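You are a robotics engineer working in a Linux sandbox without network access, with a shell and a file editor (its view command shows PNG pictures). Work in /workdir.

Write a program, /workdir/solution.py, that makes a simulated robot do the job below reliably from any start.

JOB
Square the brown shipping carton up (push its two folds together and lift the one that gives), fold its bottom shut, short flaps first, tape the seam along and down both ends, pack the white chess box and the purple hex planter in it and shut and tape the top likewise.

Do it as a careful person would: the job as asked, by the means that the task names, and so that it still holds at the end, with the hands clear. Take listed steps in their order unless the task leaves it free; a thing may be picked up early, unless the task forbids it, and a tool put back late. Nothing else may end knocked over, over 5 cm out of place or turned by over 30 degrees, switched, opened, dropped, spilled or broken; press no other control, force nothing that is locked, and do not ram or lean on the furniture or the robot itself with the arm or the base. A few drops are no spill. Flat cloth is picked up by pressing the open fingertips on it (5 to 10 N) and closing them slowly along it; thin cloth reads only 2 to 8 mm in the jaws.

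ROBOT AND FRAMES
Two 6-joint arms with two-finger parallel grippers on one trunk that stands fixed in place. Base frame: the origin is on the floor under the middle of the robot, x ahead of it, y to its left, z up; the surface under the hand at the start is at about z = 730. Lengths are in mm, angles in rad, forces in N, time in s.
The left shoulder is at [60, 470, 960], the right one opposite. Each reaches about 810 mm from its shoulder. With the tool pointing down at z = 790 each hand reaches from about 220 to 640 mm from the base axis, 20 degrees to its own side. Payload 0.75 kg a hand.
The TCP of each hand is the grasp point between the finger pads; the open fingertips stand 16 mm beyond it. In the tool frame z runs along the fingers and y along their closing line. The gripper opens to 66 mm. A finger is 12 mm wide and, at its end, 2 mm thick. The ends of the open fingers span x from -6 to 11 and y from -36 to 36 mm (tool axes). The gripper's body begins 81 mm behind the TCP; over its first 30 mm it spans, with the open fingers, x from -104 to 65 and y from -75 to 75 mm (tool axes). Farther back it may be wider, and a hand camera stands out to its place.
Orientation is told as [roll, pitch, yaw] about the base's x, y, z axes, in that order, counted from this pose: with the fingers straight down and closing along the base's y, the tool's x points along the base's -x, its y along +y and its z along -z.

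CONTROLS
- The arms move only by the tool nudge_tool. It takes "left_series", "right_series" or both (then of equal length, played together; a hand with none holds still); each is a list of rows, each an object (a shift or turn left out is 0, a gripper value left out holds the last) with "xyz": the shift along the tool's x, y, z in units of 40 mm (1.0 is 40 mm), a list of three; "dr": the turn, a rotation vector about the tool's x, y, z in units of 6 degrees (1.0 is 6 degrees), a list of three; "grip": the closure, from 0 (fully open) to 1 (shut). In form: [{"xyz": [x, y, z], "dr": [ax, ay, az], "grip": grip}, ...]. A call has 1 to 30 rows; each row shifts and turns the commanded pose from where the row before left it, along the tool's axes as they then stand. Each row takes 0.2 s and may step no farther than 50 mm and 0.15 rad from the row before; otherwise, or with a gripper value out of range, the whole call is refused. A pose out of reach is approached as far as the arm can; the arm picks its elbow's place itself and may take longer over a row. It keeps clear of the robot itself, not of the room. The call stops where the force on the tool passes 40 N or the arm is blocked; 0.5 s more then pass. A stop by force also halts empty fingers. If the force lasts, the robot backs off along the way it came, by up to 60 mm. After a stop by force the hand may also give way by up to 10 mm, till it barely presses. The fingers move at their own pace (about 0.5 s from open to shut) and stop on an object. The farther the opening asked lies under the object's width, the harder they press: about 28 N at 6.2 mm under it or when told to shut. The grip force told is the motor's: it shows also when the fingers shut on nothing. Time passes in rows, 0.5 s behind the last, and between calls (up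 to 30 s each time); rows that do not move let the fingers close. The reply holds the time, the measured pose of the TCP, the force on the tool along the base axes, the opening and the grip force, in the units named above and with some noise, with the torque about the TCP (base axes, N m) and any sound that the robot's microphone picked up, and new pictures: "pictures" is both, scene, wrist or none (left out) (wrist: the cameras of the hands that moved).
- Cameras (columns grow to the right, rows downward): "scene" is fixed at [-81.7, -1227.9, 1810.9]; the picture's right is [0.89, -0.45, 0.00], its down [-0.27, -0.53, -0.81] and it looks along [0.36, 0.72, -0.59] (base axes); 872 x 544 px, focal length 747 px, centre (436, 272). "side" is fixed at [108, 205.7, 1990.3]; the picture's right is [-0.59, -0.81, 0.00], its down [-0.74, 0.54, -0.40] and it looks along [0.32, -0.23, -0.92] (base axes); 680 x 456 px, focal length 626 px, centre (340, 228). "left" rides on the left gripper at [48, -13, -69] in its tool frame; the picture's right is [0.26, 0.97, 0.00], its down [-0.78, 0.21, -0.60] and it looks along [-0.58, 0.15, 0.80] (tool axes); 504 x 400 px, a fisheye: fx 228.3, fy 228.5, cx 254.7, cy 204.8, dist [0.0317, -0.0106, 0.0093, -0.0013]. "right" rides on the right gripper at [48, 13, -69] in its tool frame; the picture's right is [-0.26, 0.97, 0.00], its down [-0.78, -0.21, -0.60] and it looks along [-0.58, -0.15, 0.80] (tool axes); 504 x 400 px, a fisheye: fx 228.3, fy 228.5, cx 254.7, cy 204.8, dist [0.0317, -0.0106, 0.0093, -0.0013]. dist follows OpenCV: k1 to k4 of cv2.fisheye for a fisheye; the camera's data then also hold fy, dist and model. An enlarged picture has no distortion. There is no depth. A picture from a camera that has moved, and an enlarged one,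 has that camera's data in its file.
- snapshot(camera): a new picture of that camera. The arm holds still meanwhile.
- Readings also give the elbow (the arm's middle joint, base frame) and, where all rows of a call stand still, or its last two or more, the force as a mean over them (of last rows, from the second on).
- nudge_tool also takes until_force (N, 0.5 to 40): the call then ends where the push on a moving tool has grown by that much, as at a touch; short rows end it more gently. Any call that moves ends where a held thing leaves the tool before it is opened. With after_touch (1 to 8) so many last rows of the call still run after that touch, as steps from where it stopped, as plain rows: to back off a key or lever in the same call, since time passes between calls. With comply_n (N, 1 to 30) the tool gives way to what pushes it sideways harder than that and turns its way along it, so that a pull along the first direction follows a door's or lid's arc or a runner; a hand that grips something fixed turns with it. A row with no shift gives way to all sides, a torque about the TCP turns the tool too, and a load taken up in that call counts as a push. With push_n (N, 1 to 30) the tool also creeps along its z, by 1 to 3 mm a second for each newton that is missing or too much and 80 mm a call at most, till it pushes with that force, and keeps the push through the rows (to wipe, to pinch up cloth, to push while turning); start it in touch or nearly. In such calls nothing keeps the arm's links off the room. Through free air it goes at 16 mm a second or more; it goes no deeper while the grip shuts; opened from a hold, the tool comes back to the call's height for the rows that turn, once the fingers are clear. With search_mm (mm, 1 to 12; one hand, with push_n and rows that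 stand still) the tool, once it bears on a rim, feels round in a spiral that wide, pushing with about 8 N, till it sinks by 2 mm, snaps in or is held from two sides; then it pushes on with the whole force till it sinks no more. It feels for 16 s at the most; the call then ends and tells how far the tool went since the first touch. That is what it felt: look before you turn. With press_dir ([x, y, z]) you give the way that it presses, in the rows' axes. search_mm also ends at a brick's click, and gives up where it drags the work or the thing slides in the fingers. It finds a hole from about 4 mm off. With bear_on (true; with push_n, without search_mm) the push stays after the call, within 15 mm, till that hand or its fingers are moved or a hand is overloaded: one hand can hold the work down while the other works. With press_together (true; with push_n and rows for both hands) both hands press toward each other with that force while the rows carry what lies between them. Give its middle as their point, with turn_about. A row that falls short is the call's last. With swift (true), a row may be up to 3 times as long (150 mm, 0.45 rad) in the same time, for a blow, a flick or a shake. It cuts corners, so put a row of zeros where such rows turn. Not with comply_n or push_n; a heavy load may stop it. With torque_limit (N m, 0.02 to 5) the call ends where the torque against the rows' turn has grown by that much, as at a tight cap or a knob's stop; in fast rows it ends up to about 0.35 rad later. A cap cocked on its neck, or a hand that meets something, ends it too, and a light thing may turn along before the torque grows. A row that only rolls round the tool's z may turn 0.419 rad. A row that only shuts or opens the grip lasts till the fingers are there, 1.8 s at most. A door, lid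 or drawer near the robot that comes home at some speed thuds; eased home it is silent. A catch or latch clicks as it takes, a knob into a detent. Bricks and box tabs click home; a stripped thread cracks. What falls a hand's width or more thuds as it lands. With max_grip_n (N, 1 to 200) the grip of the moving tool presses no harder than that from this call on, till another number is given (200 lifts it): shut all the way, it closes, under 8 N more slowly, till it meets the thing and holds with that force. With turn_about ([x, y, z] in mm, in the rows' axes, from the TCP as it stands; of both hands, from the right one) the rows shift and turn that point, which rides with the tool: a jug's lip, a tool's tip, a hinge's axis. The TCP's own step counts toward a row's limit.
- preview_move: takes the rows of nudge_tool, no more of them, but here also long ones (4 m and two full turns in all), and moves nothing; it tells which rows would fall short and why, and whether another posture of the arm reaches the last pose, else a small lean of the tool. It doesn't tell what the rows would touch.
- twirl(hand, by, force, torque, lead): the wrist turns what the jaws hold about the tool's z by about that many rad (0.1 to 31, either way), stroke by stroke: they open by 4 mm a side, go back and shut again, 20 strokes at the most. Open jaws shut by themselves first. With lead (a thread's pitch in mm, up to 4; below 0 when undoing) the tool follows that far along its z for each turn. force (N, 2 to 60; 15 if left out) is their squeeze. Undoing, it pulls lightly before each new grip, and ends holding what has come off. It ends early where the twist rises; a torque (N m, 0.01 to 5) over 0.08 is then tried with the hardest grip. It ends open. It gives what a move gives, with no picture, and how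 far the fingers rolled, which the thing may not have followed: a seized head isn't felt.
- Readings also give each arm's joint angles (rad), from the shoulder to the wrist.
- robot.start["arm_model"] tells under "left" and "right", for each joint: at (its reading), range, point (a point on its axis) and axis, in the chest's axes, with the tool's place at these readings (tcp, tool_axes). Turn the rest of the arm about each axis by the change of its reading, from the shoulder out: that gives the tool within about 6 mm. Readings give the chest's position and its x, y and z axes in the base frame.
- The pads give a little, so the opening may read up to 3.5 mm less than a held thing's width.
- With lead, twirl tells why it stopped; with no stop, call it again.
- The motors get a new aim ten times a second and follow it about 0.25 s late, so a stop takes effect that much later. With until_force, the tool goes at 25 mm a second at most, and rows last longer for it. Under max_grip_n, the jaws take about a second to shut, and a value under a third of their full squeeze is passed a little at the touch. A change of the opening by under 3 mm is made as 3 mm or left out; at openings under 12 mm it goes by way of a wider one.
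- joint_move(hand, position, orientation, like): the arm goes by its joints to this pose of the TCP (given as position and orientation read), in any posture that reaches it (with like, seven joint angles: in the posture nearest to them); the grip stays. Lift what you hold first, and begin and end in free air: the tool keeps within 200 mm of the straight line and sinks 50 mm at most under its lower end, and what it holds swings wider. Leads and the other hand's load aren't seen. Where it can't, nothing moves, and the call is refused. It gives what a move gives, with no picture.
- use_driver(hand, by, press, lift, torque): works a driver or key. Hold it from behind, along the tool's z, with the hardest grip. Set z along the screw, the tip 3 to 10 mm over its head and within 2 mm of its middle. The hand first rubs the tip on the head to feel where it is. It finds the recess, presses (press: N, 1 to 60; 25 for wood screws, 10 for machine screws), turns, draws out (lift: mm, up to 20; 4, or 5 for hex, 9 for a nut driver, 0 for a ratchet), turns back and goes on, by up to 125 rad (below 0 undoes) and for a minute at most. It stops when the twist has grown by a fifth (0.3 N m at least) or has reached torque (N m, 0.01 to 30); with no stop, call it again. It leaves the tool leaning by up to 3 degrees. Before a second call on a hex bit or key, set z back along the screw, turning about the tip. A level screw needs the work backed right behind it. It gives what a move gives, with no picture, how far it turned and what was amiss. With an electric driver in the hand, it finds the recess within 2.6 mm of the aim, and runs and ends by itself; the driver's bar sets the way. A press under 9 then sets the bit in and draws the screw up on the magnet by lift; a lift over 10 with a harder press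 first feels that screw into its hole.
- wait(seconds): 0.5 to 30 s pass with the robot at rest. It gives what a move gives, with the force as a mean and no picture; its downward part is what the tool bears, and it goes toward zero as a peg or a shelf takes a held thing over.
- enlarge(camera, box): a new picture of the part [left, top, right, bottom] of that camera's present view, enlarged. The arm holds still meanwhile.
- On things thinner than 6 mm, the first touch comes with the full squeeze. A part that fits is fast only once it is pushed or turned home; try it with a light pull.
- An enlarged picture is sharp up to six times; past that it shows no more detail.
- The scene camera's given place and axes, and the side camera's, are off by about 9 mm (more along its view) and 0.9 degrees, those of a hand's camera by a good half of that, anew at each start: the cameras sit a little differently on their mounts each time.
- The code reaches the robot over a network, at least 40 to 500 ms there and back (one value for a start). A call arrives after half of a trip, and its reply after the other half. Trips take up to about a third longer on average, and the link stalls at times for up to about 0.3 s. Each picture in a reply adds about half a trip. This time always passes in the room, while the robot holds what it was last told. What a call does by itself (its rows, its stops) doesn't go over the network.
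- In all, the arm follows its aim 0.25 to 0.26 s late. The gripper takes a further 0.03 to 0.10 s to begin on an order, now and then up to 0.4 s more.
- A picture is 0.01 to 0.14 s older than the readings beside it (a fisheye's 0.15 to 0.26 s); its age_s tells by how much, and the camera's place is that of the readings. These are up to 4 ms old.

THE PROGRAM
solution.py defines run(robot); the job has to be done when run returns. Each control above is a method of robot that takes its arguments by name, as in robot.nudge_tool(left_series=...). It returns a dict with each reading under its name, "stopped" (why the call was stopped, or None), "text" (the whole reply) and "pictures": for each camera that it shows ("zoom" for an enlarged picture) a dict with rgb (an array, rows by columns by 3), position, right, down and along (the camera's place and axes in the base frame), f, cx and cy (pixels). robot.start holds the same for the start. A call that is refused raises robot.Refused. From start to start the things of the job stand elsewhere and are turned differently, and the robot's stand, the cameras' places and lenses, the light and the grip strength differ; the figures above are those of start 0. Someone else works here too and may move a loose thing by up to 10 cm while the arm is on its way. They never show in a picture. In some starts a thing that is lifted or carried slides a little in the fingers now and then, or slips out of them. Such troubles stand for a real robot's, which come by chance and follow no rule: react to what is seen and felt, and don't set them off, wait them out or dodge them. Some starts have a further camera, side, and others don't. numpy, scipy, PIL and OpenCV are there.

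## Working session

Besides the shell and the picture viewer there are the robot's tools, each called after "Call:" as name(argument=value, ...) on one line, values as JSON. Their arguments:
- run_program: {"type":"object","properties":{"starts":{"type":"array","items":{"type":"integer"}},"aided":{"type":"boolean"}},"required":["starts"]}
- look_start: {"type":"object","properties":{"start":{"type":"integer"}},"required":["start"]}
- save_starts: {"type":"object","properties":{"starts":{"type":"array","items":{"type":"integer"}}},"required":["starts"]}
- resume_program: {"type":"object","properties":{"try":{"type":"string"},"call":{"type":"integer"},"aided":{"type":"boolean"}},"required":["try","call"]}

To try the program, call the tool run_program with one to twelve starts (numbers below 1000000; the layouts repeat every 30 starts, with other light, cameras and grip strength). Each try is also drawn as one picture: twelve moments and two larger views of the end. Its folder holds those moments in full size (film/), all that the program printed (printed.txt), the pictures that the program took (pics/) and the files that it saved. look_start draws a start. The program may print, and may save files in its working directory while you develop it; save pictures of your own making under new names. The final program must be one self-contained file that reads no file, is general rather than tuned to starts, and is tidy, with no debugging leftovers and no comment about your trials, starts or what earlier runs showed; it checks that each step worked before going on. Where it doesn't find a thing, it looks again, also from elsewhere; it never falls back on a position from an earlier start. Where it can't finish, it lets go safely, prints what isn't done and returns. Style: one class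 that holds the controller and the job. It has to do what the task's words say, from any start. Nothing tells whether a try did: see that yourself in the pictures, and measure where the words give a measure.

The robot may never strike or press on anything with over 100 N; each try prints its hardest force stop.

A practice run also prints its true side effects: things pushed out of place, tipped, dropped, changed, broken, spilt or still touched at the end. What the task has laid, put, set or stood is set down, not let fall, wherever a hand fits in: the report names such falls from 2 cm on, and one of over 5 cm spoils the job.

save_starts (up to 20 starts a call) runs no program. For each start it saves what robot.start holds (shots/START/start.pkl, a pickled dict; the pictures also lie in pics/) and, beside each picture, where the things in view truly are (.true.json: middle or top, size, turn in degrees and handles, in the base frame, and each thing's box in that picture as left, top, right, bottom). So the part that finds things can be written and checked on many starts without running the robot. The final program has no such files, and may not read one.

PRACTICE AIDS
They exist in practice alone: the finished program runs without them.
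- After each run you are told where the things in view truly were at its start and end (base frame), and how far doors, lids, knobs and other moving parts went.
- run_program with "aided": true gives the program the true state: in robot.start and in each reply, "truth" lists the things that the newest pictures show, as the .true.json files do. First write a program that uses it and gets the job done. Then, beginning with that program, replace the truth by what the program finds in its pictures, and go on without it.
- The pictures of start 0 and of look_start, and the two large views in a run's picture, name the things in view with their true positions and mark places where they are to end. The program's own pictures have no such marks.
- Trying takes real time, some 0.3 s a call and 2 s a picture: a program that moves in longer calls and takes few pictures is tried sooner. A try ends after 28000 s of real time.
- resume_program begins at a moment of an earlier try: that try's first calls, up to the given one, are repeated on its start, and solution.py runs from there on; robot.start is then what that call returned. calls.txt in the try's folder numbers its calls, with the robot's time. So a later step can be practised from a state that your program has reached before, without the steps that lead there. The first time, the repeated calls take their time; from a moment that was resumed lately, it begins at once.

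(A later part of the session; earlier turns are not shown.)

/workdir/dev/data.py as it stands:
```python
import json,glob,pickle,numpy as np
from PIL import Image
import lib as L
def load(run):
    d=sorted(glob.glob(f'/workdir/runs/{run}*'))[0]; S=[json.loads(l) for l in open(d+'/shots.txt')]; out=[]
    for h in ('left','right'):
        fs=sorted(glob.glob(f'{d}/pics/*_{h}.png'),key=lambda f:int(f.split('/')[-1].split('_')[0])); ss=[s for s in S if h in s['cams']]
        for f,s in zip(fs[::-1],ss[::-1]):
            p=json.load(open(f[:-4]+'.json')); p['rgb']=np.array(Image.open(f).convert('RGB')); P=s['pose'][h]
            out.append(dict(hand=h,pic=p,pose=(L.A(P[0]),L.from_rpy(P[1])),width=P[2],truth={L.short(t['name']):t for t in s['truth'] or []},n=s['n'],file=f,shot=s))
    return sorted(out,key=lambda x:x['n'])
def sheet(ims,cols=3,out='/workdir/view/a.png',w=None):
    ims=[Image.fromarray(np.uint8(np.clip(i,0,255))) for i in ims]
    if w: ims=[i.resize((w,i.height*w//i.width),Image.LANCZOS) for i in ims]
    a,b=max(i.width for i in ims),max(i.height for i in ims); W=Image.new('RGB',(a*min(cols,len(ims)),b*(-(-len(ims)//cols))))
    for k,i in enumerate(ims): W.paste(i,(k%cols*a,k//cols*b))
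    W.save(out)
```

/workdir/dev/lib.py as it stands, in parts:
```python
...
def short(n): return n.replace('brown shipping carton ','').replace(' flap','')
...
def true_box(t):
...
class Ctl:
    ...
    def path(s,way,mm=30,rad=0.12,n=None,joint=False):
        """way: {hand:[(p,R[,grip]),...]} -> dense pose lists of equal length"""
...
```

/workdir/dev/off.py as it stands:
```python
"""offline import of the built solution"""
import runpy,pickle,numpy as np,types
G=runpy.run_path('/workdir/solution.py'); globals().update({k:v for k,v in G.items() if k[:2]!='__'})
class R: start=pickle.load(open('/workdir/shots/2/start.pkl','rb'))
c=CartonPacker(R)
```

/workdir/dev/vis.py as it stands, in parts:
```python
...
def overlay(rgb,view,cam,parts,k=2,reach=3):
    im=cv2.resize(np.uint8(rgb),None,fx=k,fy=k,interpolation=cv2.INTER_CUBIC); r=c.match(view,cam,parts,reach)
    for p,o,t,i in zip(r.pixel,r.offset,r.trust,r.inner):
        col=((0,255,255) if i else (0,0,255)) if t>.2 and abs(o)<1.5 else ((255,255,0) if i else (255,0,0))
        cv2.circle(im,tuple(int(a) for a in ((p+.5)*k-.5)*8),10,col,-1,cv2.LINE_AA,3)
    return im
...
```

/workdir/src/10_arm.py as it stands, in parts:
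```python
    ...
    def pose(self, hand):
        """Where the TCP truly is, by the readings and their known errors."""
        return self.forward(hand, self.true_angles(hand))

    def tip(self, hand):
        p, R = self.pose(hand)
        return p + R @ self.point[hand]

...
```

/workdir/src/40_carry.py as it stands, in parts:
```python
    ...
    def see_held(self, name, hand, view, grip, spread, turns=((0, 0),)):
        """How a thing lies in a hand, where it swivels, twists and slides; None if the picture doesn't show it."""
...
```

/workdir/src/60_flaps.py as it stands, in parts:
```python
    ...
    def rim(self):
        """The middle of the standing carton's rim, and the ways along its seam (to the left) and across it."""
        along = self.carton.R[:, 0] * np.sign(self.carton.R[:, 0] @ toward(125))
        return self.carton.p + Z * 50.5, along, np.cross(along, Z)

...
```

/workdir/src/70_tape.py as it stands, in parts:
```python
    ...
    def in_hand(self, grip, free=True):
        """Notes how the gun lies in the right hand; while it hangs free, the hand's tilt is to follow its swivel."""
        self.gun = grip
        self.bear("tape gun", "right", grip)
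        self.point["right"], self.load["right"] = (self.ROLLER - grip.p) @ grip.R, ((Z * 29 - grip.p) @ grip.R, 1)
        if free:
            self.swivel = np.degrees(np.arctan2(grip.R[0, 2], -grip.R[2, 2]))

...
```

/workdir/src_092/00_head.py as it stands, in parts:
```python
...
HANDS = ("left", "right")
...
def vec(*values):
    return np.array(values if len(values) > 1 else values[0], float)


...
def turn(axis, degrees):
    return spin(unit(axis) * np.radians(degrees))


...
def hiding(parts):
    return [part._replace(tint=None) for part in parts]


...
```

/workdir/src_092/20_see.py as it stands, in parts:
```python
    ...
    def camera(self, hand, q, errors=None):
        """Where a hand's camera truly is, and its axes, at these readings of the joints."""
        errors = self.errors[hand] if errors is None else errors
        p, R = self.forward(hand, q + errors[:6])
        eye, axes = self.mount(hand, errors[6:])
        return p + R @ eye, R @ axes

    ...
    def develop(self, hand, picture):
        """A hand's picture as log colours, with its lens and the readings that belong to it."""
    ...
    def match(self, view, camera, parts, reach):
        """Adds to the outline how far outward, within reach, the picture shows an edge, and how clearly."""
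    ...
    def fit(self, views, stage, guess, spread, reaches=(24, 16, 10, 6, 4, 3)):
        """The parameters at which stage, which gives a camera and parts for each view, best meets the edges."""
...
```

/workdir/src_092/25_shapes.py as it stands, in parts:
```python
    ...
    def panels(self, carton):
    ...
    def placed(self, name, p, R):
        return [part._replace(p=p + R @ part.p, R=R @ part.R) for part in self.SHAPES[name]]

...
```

```bash
cd /workdir; grep -A12 "folded 2" runs/096_start20/log.txt | tail -9 | cut -c1-150; echo; tools/s 096 38 '==== gun' 44 | cut -c1-150
```

```text
1741, in seal
    self.fold_flaps()
    ~~~~~~~~~~~~~~~^^
  File "solution.py", line 1405, in fold_flaps
    self.place_carton(12, 42)
    ~~~~~~~~~~~~~~~~~^^^^^^^^
  File "solution.py", line 1935, in place_carton
    above, pinch, *drag = self.choose("right", plans)
                          ~~~~~~~~~~~^^^^^^^^^^^^^^^^

[246 448.3] ==== gun (real 372)
  gun 0.79/68 p(-81,-27,24) tilt53 err(1,4,-3) rot(0,-1,-1) lag(2,0,0)
  gun 0.75/64 p(-81,-27,24) tilt53 err(2,5,-3) rot(0,-1,-1) lag(1,-2,-2)
  carton 0.58/45 at(348,-131,852) az-39 w89 (78,93,88,88) err(1,-1,1) 0.0 true w89 B[94 96 89 91] T[0 -0 1 6]
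touch rol(-123,-4,-43) err(0,3,-4) lag(5,1,0) tr(-6,-3,3) F0.7 g-57 c(-1,1) B[94 96 89 91] t53 R0
-157 rol(-122,-4,-42) err(-1,3,-6) lag(4,1,-4) tr(-7,-2,0) F3.4 g-56 c(-1,1) B[94 96 89 91] t53 R1
-157 rol(-122,-3,-43) err(-1,2,-4) lag(5,1,-1) tr(-8,-2,0) F3.7 g-56 c(-1,1) B[94 96 89 91] t53 R1
-157 rol(-122,-3,-42) err(-1,2,-4) lag(6,1,-2) tr(-10,-1,-1) F3.7 g-56 c(-1,1) B[94 96 89 91] t53 R1
-142 rol(-123,-2,-29) err(0,2,-4) lag(6,-1,0) tr(-10,-2,-1) F3.2 g-55 c(-1,1) B[94 96 89 91] t53 R2
-125 rol(-122,-2,-10) err(0,2,-5) lag(5,-1,-1) tr(-10,-2,-2) F2.9 g-56 c(-1,1) B[94 96 89 91] t53 R3
  gun 0.61/54 p(-82,-27,24) tilt53 err(4,3,-1) rot(0,0,-1) lag(1,3,6)
  carton 0.58/43 at(348,-131,852) az-39 w89 (78,93,88,88) err(1,-1,1) 0.1 true w89 B[94 96 89 91] T[0 ? 1 6]
touch rol(-96,1,13) err(-5,1,-3) lag(-1,-2,-1) tr(4,10,3) g10 c(-1,1) B[94 96 89 91] t53 R0
-103 rol(-96,-3,11) err(-5,4,-2) lag(-1,-1,0) tr(3,10,3) g10 c(-1,1) B[95 98 91 91] t53 R1
-103 rol(-96,-3,11) err(-6,4,-2) lag(-1,-1,1) tr(3,9,3) g10 c(-1,1) B[95 98 91 91] t53 R1
-86 rol(-82,0,11) err(-4,2,-3) lag(1,-3,1) tr(3,8,3) g10 c(-1,1) B[96 99 91 91] t53 R2
-68 rol(-63,-2,11) err(-4,1,-2) lag(0,0,1) tr(3,7,3) g10 c(-1,1) B[96 99 91 91] t53 R3
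-50 rol(-45,-2,11) err(-4,2,-2) lag(0,0,1) tr(3,7,3) g10 c(-1,1) B[96 99 91 91] t53 R4
-33 rol(-26,-3,11) err(-3,2,-3) lag(-3,0,1) tr(2,8,3) g10 c(-1,1) B[96 99 91 91] t53 R5
-16 rol(-9,-3,11) err(-5,3,-3) lag(-1,0,1) tr(1,7,3) g9 c(-1,1) B[96 99 91 91] t53 R6
2 rol(8,-18,12) err(-5,2,-3) lag(0,-1,3) tr(2,7,3) g9 c(-1,17) B[96 98 91 91] t53 R6
5 rol(9,-18,12) err(-4,2,-3) lag(0,-1,2) tr(1,6,3) g10 c(-1,17) B[95 98 91 91] t53 R6
7 rol(12,-18,12) err(-5,3,-2) lag(0,-2,2) tr(2,5,3) g9 c(-1,17) B[95 98 91 91] t53 R6
9 rol(16,-23,12) err(-4,4,-3) lag(-3,2,2) tr(0,6,3) g9 c(-1,17) B[95 98 91 91] t53 R6
10 rol(19,-22,12) err(-5,2,-3) lag(-3,2,3) tr(-2,7,3) g9 c(-1,17) B[95 98 91 91] t52 R6
20 rol(23,-20,12) err(-4,1,-2) lag(1,0,2) tr(-1,7,3) g9 c(-1,17) B[95 98 91 91] t52 R6
22 rol(26,-18,12) err(-5,1,-3) lag(2,0,3) tr(0,7,3) g9 c(-1,17) B[95 98 91 91] t52 R6
24 rol(31,-18,12) err(-5,1,-3) lag(-1,0,3) tr(0,7,3) g9 c(-1,17) B[95 98 91 91] t52 R6
26 rol(32,-18,12) err(-3,0,-2) lag(-2,0,2) tr(-2,7,3) g9 c(-1,17) B[95 98 91 91] t52 R6
28 rol(36,-18,12) err(-4,0,-3) lag(-3,1,3) tr(-4,7,3) g8 c(-1,17) B[95 97 91 91] t52 R6
    heard: snap t=569.5
  gun 0.60/52 p(-82,-27,25) tilt52 err(4,5,-1) rot(1,0,-2) lag(2,4,4)
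touch rol(-106,-15,12) err(-3,3,-2) lag(2,0,1) tr(1,11,2) g10 c(0,15) B[95 97 91 91] t52 R0
-108 rol(-110,-19,7) err(-4,1,-3) lag(7,6,8) tr(5,14,2) g10 c(0,15) B[95 97 91 91] t52 R0
-108 rol(-111,-17,7) err(-5,2,-4) lag(8,3,8) tr(10,16,2) g10 c(0,15) B[95 97 91 91] t52 R0
-108 rol(-111,-15,7) err(-4,1,-2) lag(7,2,7) tr(14,18,2) g11 c(0,15) B[95 97 91 91] t52 R0
-105 rol(-110,-13,7) err(-5,1,-3) lag(6,1,7) tr(18,18,2) g12 c(0,15) B[95 97 91 91] t52 R0
-103 rol(-110,-14,8) err(-4,5,-2) lag(6,-4,5) tr(21,15,2) g14 c(0,15) B[94 97 91 91] t52 R0
-101 rol(-110,-12,7) err(-6,2,-3) lag(4,-1,7) tr(23,13,2) g17 c(0,15) B[94 97 91 91] t51 R0
-100 rol(-109,-16,7) err(-6,3,-2) lag(10,2,6) tr(26,11,2) g17 c(4,14) B[94 97 91 91] t51 R0
-90 rol(-37,-10,12) err(-4,3,-3) lag(-31,-2,3) tr(8,9,2) g8 c(6,12) B[94 97 91 91] t51 R1
  gun 0.57/47 p(-81,-27,24) tilt52 err(3,3,-5) rot(0,-1,-1) lag(1,3,5)
touch rol(-104,6,13) err(-4,3,-3) lag(-1,-6,1) tr(7,17,3) g9 c(7,11) B[94 96 90 91] t52 R0
-103 rol(-106,9,10) err(-3,1,-2) lag(-1,-7,3) tr(6,12,3) g9 c(7,11) B[94 96 90 91] t52 R1
```

```bash
cd /workdir; for r in 088 090 092 096; do for d in runs/${r}_start*; do awk -v d=$d '/==== step6/{on=1} on&&/ pinched /&&!p{match($0,/T\[[^]]*\]/); a=substr($0,RSTART,RLENGTH); p=1} on&&/folded [0-3]/{match($0,/folded [0-3]/); w=substr($0,RSTART+7,1); match($0,/T\[[^]]*\]/); split(substr($0,RSTART+2,RLENGTH-3),t," "); o=o" "w":"t[w+1]} END{if(p)print substr(d,6,3) substr(d,15), a, o}' $d/log.txt; done; done
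```

```text
0880 T[0 -0 1 -0]  0:169 1:172 3:88 2:90
08811 T[0 0 1 0]  0:172 1:172 3:90 2:85
08812 T[-0 -0 0 0]  0:172 1:172 3:90 2:86
08813 T[-0 0 0 -0]  0:172 1:172 3:89 2:90
08822 T[0 -0 1 0]  0:172 1:172 3:90 2:90
0884 T[0 0 0 -0]  0:172 1:167 3:90 2:82
0886 T[1 -0 0 0]  0:172 1:172 3:89 2:90
0887 T[-0 -0 1 -0]  0:172 0:172 1:172 3:90 2:89
0888 T[1 -0 1 0]  1:106 1:172 0:172 2:87 3:78
09215 T[-0 0 1 -0]  0:172 1:172 3:90 2:90
09216 T[0 0 0 -0]  0:172 1:172 3:89 2:76
09217 T[0 -0 0 -1]  0:172 1:172 3:90 2:78
09218 T[0 0 0 -0]  0:172 1:172 3:90 2:73
09223 T[0 0 0 0]  0:172 1:172 1:172 3:88 2:90
09225 T[-0 0 1 -0]  0:172 1:91 1:172 3:86 2:73
09226 T[-0 0 1 -0]  0:172 1:172 1:172 3:88 2:90
09227 T[0 0 1 0]  0:172 1:172 3:88 2:90
09228 T[-0 0 1 -0]  0:172 1:172 3:87 2:86
09229 T[0 -0 1 -0]  0:172 1:172 3:89 2:90
09624 T[-0 -0 1 -0]  0:154 1:150 3:90 2:90
09630 T[0 0 -0 -0]  0:150 1:156 3:90 2:87
09631 T[0 -0 0 -0]  0:141 1:156 3:81 2:69
09632 T[0 -0 1 0]  0:150 1:156 3:90 2:77
09633 T[1 0 1 -0]  0:146 1:156 3:90 2:90
09634 T[2 0 1 -1]  0:154 1:155 3:90 2:84
09636 T[1 -0 0 -1]  0:154 1:149 3:90 2:90
09637 T[-0 -0 1 -0]  0:143 1:156 3:9 3:9 3:10 3:10 3:10
09638 T[-1 0 -1 7]  0:1 0:1 0:1 0:1 0:1
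09639 T[-1 0 -0 7]  0:1 0:1 0:1 0:1 0:1
```

```bash
cd /workdir; cat dev/vis.py; ls runs/096_start38/pics | wc -l; python3 - <<'EOF'
import json
for l in open('/workdir/runs/096_start38/shots.txt'):
    s=json.loads(l)
    if 530<s['clock']<572 and s['cams']!=['scene']: print(s['n'],s['clock'],s['cams'],s['pose']['left'][0],end=' | ')
EOF
sed -n 1,30p tools/mont.py
```

```text
exec(open('/workdir/dev/off.py').read())
import sys; sys.path.insert(0,'/workdir/dev')
from data import load,sheet
import lib as L
np.set_printoptions(precision=2, suppress=True, linewidth=200)
def readcam(p): return vec(p['position']),Rotation.from_matrix(np.column_stack([p[k] for k in ('right','down','along')])).as_matrix()
def truecarton(t):
    p,u,v,w,th=L.true_box(t)
    return Carton(p,np.column_stack([u,v,w]),th,vec([[t.get(k+' '+e,{'now':0})['now'] for k in ('left','right','front','back')] for e in ('bottom','top')]))
def overlay(rgb,view,cam,parts,k=2,reach=3):
    im=cv2.resize(np.uint8(rgb),None,fx=k,fy=k,interpolation=cv2.INTER_CUBIC); r=c.match(view,cam,parts,reach)
    for p,o,t,i in zip(r.pixel,r.offset,r.trust,r.inner):
        col=((0,255,255) if i else (0,0,255)) if t>.2 and abs(o)<1.5 else ((255,255,0) if i else (255,0,0))
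        cv2.circle(im,tuple(int(a) for a in ((p+.5)*k-.5)*8),10,col,-1,cv2.LINE_AA,3)
    return im
TRUTH=pickle.load(open('/workdir/dev/truths.pkl','rb'))
def views_of(run,errors=None):
    """developed views of a run (with .rgb, .truth, .pic, .n)"""
    out=[]
    for d in load(run):
        h=d['hand']; sh=d['shot']; q=vec(sh['q'][h]) if 'q' in sh else c.joints(h,*d['pose'])
        c.reading[h+'_joint angles']=np.insert(q,2,0); c.reading[h+'_width']=d['width']
        if errors or 'errors' in sh: c.errors={k:vec(v) for k,v in (errors or sh['errors']).items()}
        v=c.develop(h,d['pic']); v.rgb=d['pic']['rgb']; v.truth=d['truth']; v.pic=d['pic']; v.n=d['n']; v.shot=sh; out.append(v)
    return out
912
321 542.4 ['right'] [335.2, -32.4, 911.9] | 324 544.9 ['right'] [335.4, -32.4, 911.9] | 327 547.3 ['right'] [335.5, -32.3, 911.9] | 330 549.8 ['right'] [335.6, -32.3, 911.9] | 333 552.4 ['right'] [335.7, -32.3, 911.9] | 336 555.0 ['right'] [335.8, -32.2, 911.8] | 339 557.5 ['right'] [335.9, -32.2, 911.8] | 342 560.0 ['right'] [335.9, -32.2, 911.8] | 345 562.5 ['right'] [336.0, -32.2, 911.8] | 348 564.9 ['right'] [336.1, -32.1, 911.8] | 352 570.7 ['right'] [336.3, -32.0, 911.5] | #!/usr/bin/env python3
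"""mont.py RUN [pattern ...] [-c cols] [-w cellwidth]: montage of a run's pictures -> view/a.png"""
import sys, glob, os, re
from PIL import Image, ImageDraw
a=sys.argv[1:]; cols=3; w=480; out='view/a.png'; pats=[]; lo=-1; hi=1e9
while a:
    x=a.pop(0)
    if x=='-c': cols=int(a.pop(0))
    elif x=='-w': w=int(a.pop(0))
    elif x=='-o': out=a.pop(0)
    elif x=='-r': lo=int(a.pop(0)); hi=int(a.pop(0))
    else: pats.append(x)
run=pats.pop(0)
d=sorted(glob.glob('/workdir/runs/*'))[-1] if run=='L' else sorted(glob.glob(f'/workdir/runs/{run}*'))[0]
fs=[]
for p in pats or ['']:
    fs+=sorted(glob.glob(f'{d}/{p}') if '/' in p else glob.glob(f'{d}/pics/*{p}*.png'))
def num(f):
    m=re.match(r'\d+',os.path.basename(f)); return int(m.group()) if m else 0
fs=[f for f in fs if lo<=num(f)<=hi]
ims=[Image.open(f).convert('RGB') for f in fs]
ims=[i.resize((w,int(i.height*w/i.width)),Image.LANCZOS) for i in ims]
h=max(i.height for i in ims); rows=(len(ims)+cols-1)//cols
W=Image.new('RGB',(w*min(cols,len(ims)),h*rows))
for j,(f,i) in enumerate(zip(fs,ims)):
    ImageDraw.Draw(i).text((3,2),os.path.basename(f)[:-4],fill=(255,255,0))
    W.paste(i,((j%cols)*w,(j//cols)*h))
W.save('/workdir/'+out); print(d,len(fs),W.size)
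```

```bash
cd /workdir; cat > /tmp/k1.py <<'EOF'
import json,glob,sys,numpy as np
sys.path.insert(0,'/workdir/dev'); import lib as L
# carton truth displacement between the last picture in the straddling hold and the first ones in the side hold
for d in sorted(glob.glob('/workdir/runs/09[26]_start*')):
    S=[json.loads(l) for l in open(d+'/shots.txt')]; out=[]; prev=None; T={}
    logs=open(d+'/log.txt').read().split('\n')
    import re
    cs=[]; last=None
    for l in logs:
        m=re.match(r'(-?\d+) rol.* c\((-?\d+),(-?\d+)\)',l)
        if m:
            if last is not None and int(last[1])<-5 and -5<int(m[1])<30 and arm: cs.append(f'{last[3]}>{m[3]}'); arm=False
            last=m
        if '==== gun' in l: arm=True
    for s in S:
        if s['cams']!=['right'] or not s['truth']: continue
        T={L.short(t['name']):t for t in s['truth']}
        try: p,u,v,w=L.true_box(T)[:4]
        except Exception: continue
        wl=s['pose']['left'][2]; z=s['pose']['left'][0][2]
        state='A' if 20<wl<45 and s['pose']['right'][2]<30 else 'B' if wl<3 and s['pose']['right'][2]<30 and z<930 else None
        if state=='B' and prev and prev[0]=='A':
            e=u*[1,1,0]*np.sign(u[1]); n=np.cross(e,[0,0,1]); out.append(f'{(p-prev[1])@n:.0f}')
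        prev=(state,p)
    print(d[-11:],'est err n',cs,'true move n',out)
EOF
python3 /tmp/k1.py; python tools/mont.py 096_start38 right left -r 332 358 -c 3 -w 440
```

```text
092_start15 est err n ['1>3', '0>1'] true move n ['2', '-0']
092_start16 est err n ['1>1', '0>0'] true move n ['1', '0']
092_start17 est err n ['2>2', '0>2'] true move n ['2', '-0']
092_start18 est err n ['-1>0', '-2>0'] true move n ['2', '0']
092_start20 est err n [] true move n []
092_start23 est err n ['-2>4', '-1>1'] true move n ['6', '0']
092_start24 est err n ['-2>-1', '-3>4'] true move n ['3', '8']
092_start25 est err n ['-3>-1', '-4>-2'] true move n ['2', '-0']
092_start26 est err n ['0>3', '-1>-4'] true move n ['3', '0']
092_start27 est err n ['-5>-3', '-3>-4'] true move n ['1', '0']
092_start28 est err n ['-2>-3', '-2>-1'] true move n ['-0']
092_start29 est err n ['0>-2', '0>2', '-1>-1'] true move n ['1', '3', '-0']
096_start20 est err n [] true move n []
096_start24 est err n ['-1>2', '-2>-2'] true move n ['4', '0']
096_start30 est err n ['-1>1', '0>-2'] true move n ['4', '0']
096_start31 est err n ['-2>-2'] true move n ['-0']
096_start32 est err n ['1>2', '1>0'] true move n ['1', '0']
096_start33 est err n ['-4>-4', '-1>-1'] true move n ['1', '0']
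096_start34 est err n ['1>-1', '-2>-2'] true move n ['1', '0']
096_start35 est err n [] true move n []
096_start36 est err n ['0>-2', '-1>-1'] true move n ['0', '0']
096_start37 est err n ['0>1'] true move n ['2']
096_start38 est err n ['1>17', '1>21', '1>21'] true move n ['19', '25', '22']
096_start39 est err n ['2>9'] true move n ['9']
/workdir/runs/096_start38 7 (1320, 1047)
```

View /workdir/view/a.png

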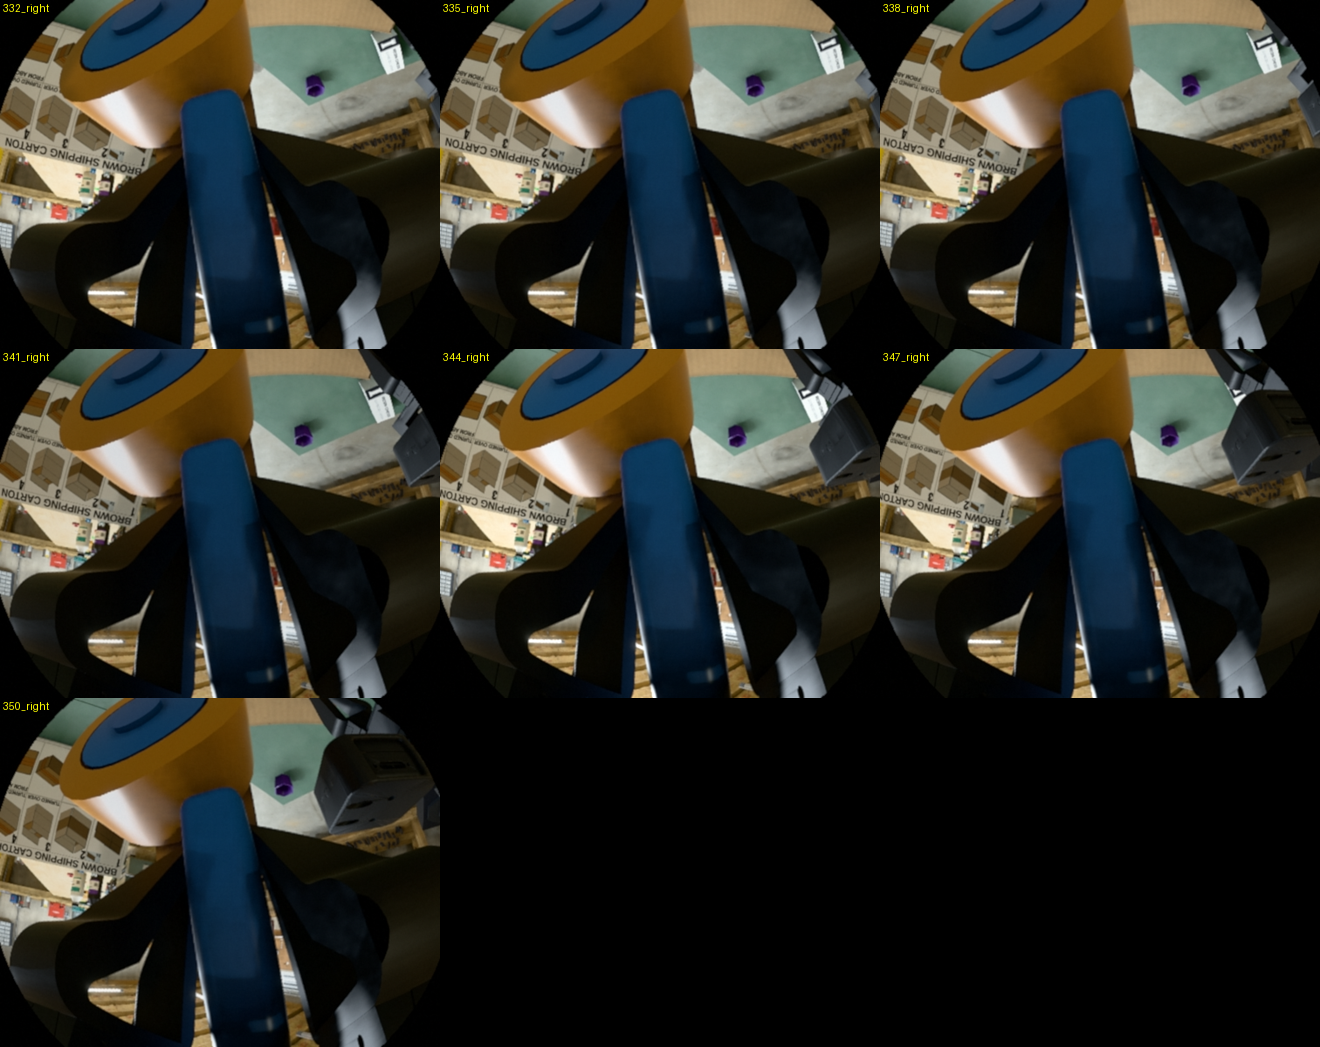

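```bash
cd /workdir; tools/offline; cat dev/data.py | head -40; cat > /tmp/k2.py <<'EOF'
exec(open('/workdir/dev/vis.py').read())
import glob,re,time
def marks(run):
    return pickle.load(open(glob.glob(f'/workdir/runs/{run}/marks.pkl')[0],'rb'))
def unpack(o):
    if isinstance(o,tuple) and len(o)==2 and isinstance(o[0],str) and o[0][0]=='#': return globals()[o[0][1:]](*map(unpack,o[1]))
    if isinstance(o,dict): return {k:unpack(v) for k,v in o.items()}
    if isinstance(o,list): return [unpack(x) for x in o]
    return o
import json
from PIL import Image
def tape_views(run,every=1):
    M=marks(run); out=[]
    files={int(os.path.basename(f).split('_')[0]):f for f in glob.glob(f'/workdir/runs/{run}/pics/*_right.png')}
    calls=[l.split() for l in open(f'/workdir/runs/{run}/calls.txt')]
    nums=sorted(files); S=[json.loads(l) for l in open(f'/workdir/runs/{run}/shots.txt')]; S=[s for s in S if s['cams']==['right']]
    for s,n in zip(S,nums):
        g=[m for m in M if m[0]=='gun' and m[1]<s['clock']]
        if not g or not 15<s['pose']['right'][2]<30 or not s['pose']['left'][2]<45: continue
        out.append((s,files[n],g[-1][3]))
    for s,f,st in out[::every]:
        st=unpack(st); c.errors=st['errors']; c.tone=st['tone']
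        for h in HANDS: c.reading[h+'_joint angles']=np.insert(vec(s['q'][h]),2,0); c.reading[h+'_width']=s['pose'][h][2]
        pic=json.load(open(f[:-3]+'json')); pic['rgb']=np.array(Image.open(f).convert('RGB'))
        v=c.develop('right',pic); v.rgb=pic['rgb']; v.st=st; v.clock=s['clock']
        T={L.short(t['name']):t for t in s['truth'] or []}
        try: v.box=L.true_box(T)[0]+st['off']
        except Exception: continue
        c.carton=st['carton']; c.in_hand(st['gun']); c.in_hand(c.see_held('tape gun','right',v,c.gun,(6,1.5,4,4,10,5)) or c.gun)
        yield v
import os
if __name__=='__main__':
  ims=[]
  for run in sys.argv[1:]:
    line=run+': '
    for v in tape_views(run,2):
        K=v.st['carton']; mid,e,n=c.rim(); s=(c.tip('right')-mid)@e; true=(v.box-K.p)@n
        p,R=c.pose('right'); G=R@c.gun.R.T; gun=hiding(c.placed('tape gun',p-G@c.gun.p,G)); cam=c.camera('right',v.q)
        res=[]
        for d in (-22,0,22):
            def stage(x): return [(cam,c.panels(K._replace(p=K.p+n*(true+d+x[0])+Z*x[1],R=turn(Z,x[2])@K.R))+gun)]
            try:
                f=c.fit([v],stage,np.zeros(3),vec(20,.7,1),(32,24,16,10,6,4)); res.append(f'{d+f.x[0]:.0f}' if f.count else '-')
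            except Exception as ex: res.append('x'); f=None
        line+=f" s{s:.0f}[{','.join(res)}]"+(f"{f.share:.1f}/{f.count}" if f else '')
        if f and len(ims)<8 and len(line)%2==0: ims.append(overlay(v.rgb,v,*stage(f.x)[0],k=1))
        if len(line)>520: break
    print(line)
  cv2.imwrite('/workdir/view/a.png',np.vstack([np.hstack(ims[i:i+3]) for i in (0,3)])[...,::-1])
EOF
python3 /tmp/k2.py 096_start30 096_start38 096_start33 2>&1 | tail
```

```text
import json,glob,pickle,numpy as np
from PIL import Image
import lib as L
def load(run):
    d=sorted(glob.glob(f'/workdir/runs/{run}*'))[0]; S=[json.loads(l) for l in open(d+'/shots.txt')]; out=[]
    for h in ('left','right'):
        fs=sorted(glob.glob(f'{d}/pics/*_{h}.png'),key=lambda f:int(f.split('/')[-1].split('_')[0])); ss=[s for s in S if h in s['cams']]
        for f,s in zip(fs[::-1],ss[::-1]):
            p=json.load(open(f[:-4]+'.json')); p['rgb']=np.array(Image.open(f).convert('RGB')); P=s['pose'][h]
            out.append(dict(hand=h,pic=p,pose=(L.A(P[0]),L.from_rpy(P[1])),width=P[2],truth={L.short(t['name']):t for t in s['truth'] or []},n=s['n'],file=f,shot=s))
    return sorted(out,key=lambda x:x['n'])
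def sheet(ims,cols=3,out='/workdir/view/a.png',w=None):
    ims=[Image.fromarray(np.uint8(np.clip(i,0,255))) for i in ims]
    if w: ims=[i.resize((w,i.height*w//i.width),Image.LANCZOS) for i in ims]
    a,b=max(i.width for i in ims),max(i.height for i in ims); W=Image.new('RGB',(a*min(cols,len(ims)),b*(-(-len(ims)//cols))))
    for k,i in enumerate(ims): W.paste(i,(k%cols*a,k//cols*b))
    W.save(out)
096_start30:  s-171[-42,-,16]0.0/1 s-122[-14,-14,-13]0.4/6 s-123[1,2,2]0.3/4 s-108[-12,31,44]0.2/11 s-104[0,0,0]0.9/33 s-87[2,2,2]0.9/29 s-53[4,4,4]1.0/27 s-17[2,3,3]1.0/16 s19[-0,-0,0]0.2/3 s52[-2,-2,-]0.0/0 s88[-,-1,22]0.2/3 s117[-20,-16,-]0.0/0 s118[-2,-2,-2]0.8/10 s119[1,1,1]0.9/10 s-190[-,-,-]0.0/0 s-122[-16,-16,-16]0.8/7 s-122[-2,-1,-1]0.4/3 s-104[-,20,21]0.2/9 s-103[-,3,3]1.0/36 s-89[-7,-7,-7]1.0/34 s-53[4,4,4]1.0/28 s-19[-,3,3]1.0/18 s17[-,-1,-1]0.4/4 s53[-,1,-]0.0/0 s90[-22,1,22]0.3/2 s116[-,-,16]0.2/2 s119[-,3,3]1.0/2
096_start38:  s-170[-,-,5]0.0/1 s-122[-6,-6,9]0.3/6 s-124[3,9,10]0.3/6 s-123[-32,-,39]0.3/7 s-102[-6,-6,-6]1.0/39 s-87[3,3,3]1.0/41 s-50[1,1,1]1.0/30 s-15[1,1,1]1.0/13 s5[-2,-2,-2]0.8/17 s12[-5,-5,-5]0.9/18 s19[3,3,3]0.5/16 s26[-2,-1,42]0.9/14 s31[0,0,1]0.7/16 s-115[-22,-22,22]0.0/1 s-115[0,0,0]1.0/34 s-109[6,6,6]1.0/36 s-110[-0,-0,-0]1.0/34 s-104[10,10,10]0.7/24 s-104[-1,-1,-1]1.0/34 s-102[-3,-3,-3]1.0/34 s-105[9,9,9]0.8/27 s-108[0,0,0]1.0/32 s-105[-1,-1,-1]1.0/31 s-104[-1,-1,-1]1.0/31 s-65[10,10,10]0.8/22 s115[-13,-12,-12]0.9/7
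096_start33:  s-189[-31,-20,-]0.0/0 s-125[-1,-1,-1]0.5/7 s-123[-3,-3,-3]0.4/6 s-123[-,-3,47]0.5/10 s-118[-12,-12,-12]1.0/38 s-119[2,2,2]1.0/44 s-64[14,14,14]1.0/31 s-122[-21,-21,-21]0.6/5 s-120[4,4,4]1.0/38 s-108[-,4,3]0.7/6 s-106[-,5,5]0.8/8 s-103[-,-0,0]0.8/6 s-86[-,8,8]1.0/32 s-83[-,-,6]0.6/5 s-81[-,-,7]0.1/1 s-68[-,-,5]0.5/3 s-66[-,3,3]0.4/3 s-54[-,-,5]0.8/6 s-49[-,-,-]0.0/0 s-45[-,-,-]0.0/0 s-35[-,-,-]0.0/0 s-30[-,-,-]0.0/0 s-20[-,-,-]0.0/0 s-16[-,-,-]0.0/0 s-10[-,-,-]0.0/0 s1[-,-,-]0.0/0 s6[-,-,-]0.0/0 s14[-,-,-]0.0/0
```

```bash
cd /workdir; ls; wc -l src/*.py; cat tools/build; cat tools/sum; cat tools/s
```

```text
dev
pics
runs
shots
solution.py
src
src_087
src_088
src_090
src_092
start0
tests
tools
view
   120 src/00_head.py
   340 src/10_arm.py
   230 src/20_see.py
   173 src/25_shapes.py
    97 src/30_survey.py
   150 src/40_carry.py
   212 src/50_flat.py
    87 src/60_flaps.py
   352 src/70_tape.py
    55 src/80_flip.py
   133 src/85_pack.py
    36 src/90_job.py
     3 src/99_tail.py
  1988 total
#!/bin/bash
# build [test.py]: the final program, or with the development hook and a test
cd /workdir
if [ -n "$1" ]; then cat $(ls src/*.py | grep -v 99_) dev/hook.py "$1" > solution.py
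else cat src/*.py | grep -vE '^\s*(self\.(probe|mark|roller|item)\(|log\(|self\.last = |if index < self\.first)' > solution.py; fi
python3 -c "import ast;ast.parse(open('solution.py').read())" && wc -l solution.py
#!/usr/bin/env python3
"""one compact paragraph per start of a run"""
import sys,glob,re,os
for d in sorted(glob.glob(f'/workdir/runs/{sys.argv[1]}_start*'),key=lambda d:int(d.split('start')[-1])):
    if len(sys.argv)>2 and d.split('start')[-1] not in sys.argv[2:]: continue
    out=[]; R=None
    L=open(d+'/log.txt').read().split('\n') if os.path.exists(d+'/log.txt') else []
    for i,l in enumerate(L):
        m=re.search(r' R(\d+)\??$',l)
        if m and not l.startswith('touch'): R=(R[0]+1,m[1]) if R else (1,m[1]); continue
        if R and (l.startswith('touch') or '====' in l or ' tape [' in l): out.append(f'R{R[1]}/{R[0]}'); R=None
        if m:=re.search(r'\[(\d+) t=(\d+).*==== (\w+)',l): out.append(f"<{m[3].replace('step','')}@{m[1]}>" if m[3].startswith('step') else f'{m[3][:2]}@{m[1]}')
        elif m:=re.search(r'lifted (-?[\d.]+) w(-?\d+)',l): out.append('L'+m[1]+'>'+m[2])
        elif m:=re.search(r'parted +carton ([\d.]+)/.*? w(-?\d+)',l): out.append('p'+m[1]+'/'+m[2])
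        elif 'ADRIFT' in l or 'ASIDE' in l: out.append(l.strip()[:40])
        elif m:=re.search(r'\] held .*?([BT]\[[^\]]*\]) (T\[[^\]]*\])',l): out.append('held'+(m[1] if not any('held' in o and 'B' in o for o in out) or '<5' not in ' '.join(out) else m[2]))
        elif m:=re.search(r'\] folded (\d)',l): out.append('f'+m[1])
        elif m:=re.search(r'STOP t=(\d+).*?\): (.{22})',l): out.append(f'STOP{m[1]}({m[2]})')
        elif 'STOP' in l or 'SLIP' in l or 'reach' in l or 'fell short' in l: out.append(l.strip()[:70])
        elif 'heard' in l and 'snap' not in l: out.append(l.strip()[7:50])
        elif 'snap' in l: out.append('snap')
        elif 'locate' in l and 'False' in l: out.append('no-'+l.split()[1])
        elif ' tape [' in l: out.append('tape%.1f'%min(map(float,re.findall(r'-?\d+\.?\d*',l))))
        elif re.search(r'Error|Refused',l): out.append('!!'+l[:140])
        elif m:=re.search(r't=(\d+).*\] end',l): out.append('end'+m[1])
    print(d.split('start')[-1]+':',' '.join(out))
    p=d+'/printed.txt'
    if os.path.exists(p): print('    ',open(p).read().strip()[-200:].replace('\n',' | '))
#!/bin/bash
# one start's log, without routine lines: s RUN START [from-regex] [n]
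cd /workdir; tools/lg ${1}_start$2/ 2>&1 | awk -v m="${3:-.}" '$0~m{on=1} on' | sed 's/ u([-0-9,]*) v([-0-9,]*)//; s/ B\[[-0?]* [-0?]* [-0?]* [-0?]*\]//; s/ T\[[-0-2?]* [-0-2?]* [-0-2?]* [-0-2?]*\]//; s/([-0-2]*,[-0-2]*,[-0-2]*,[-0-2]*)//g; s/ ax-*[0-9]*//' | cut -c1-170 | head -${4:-1000}
```

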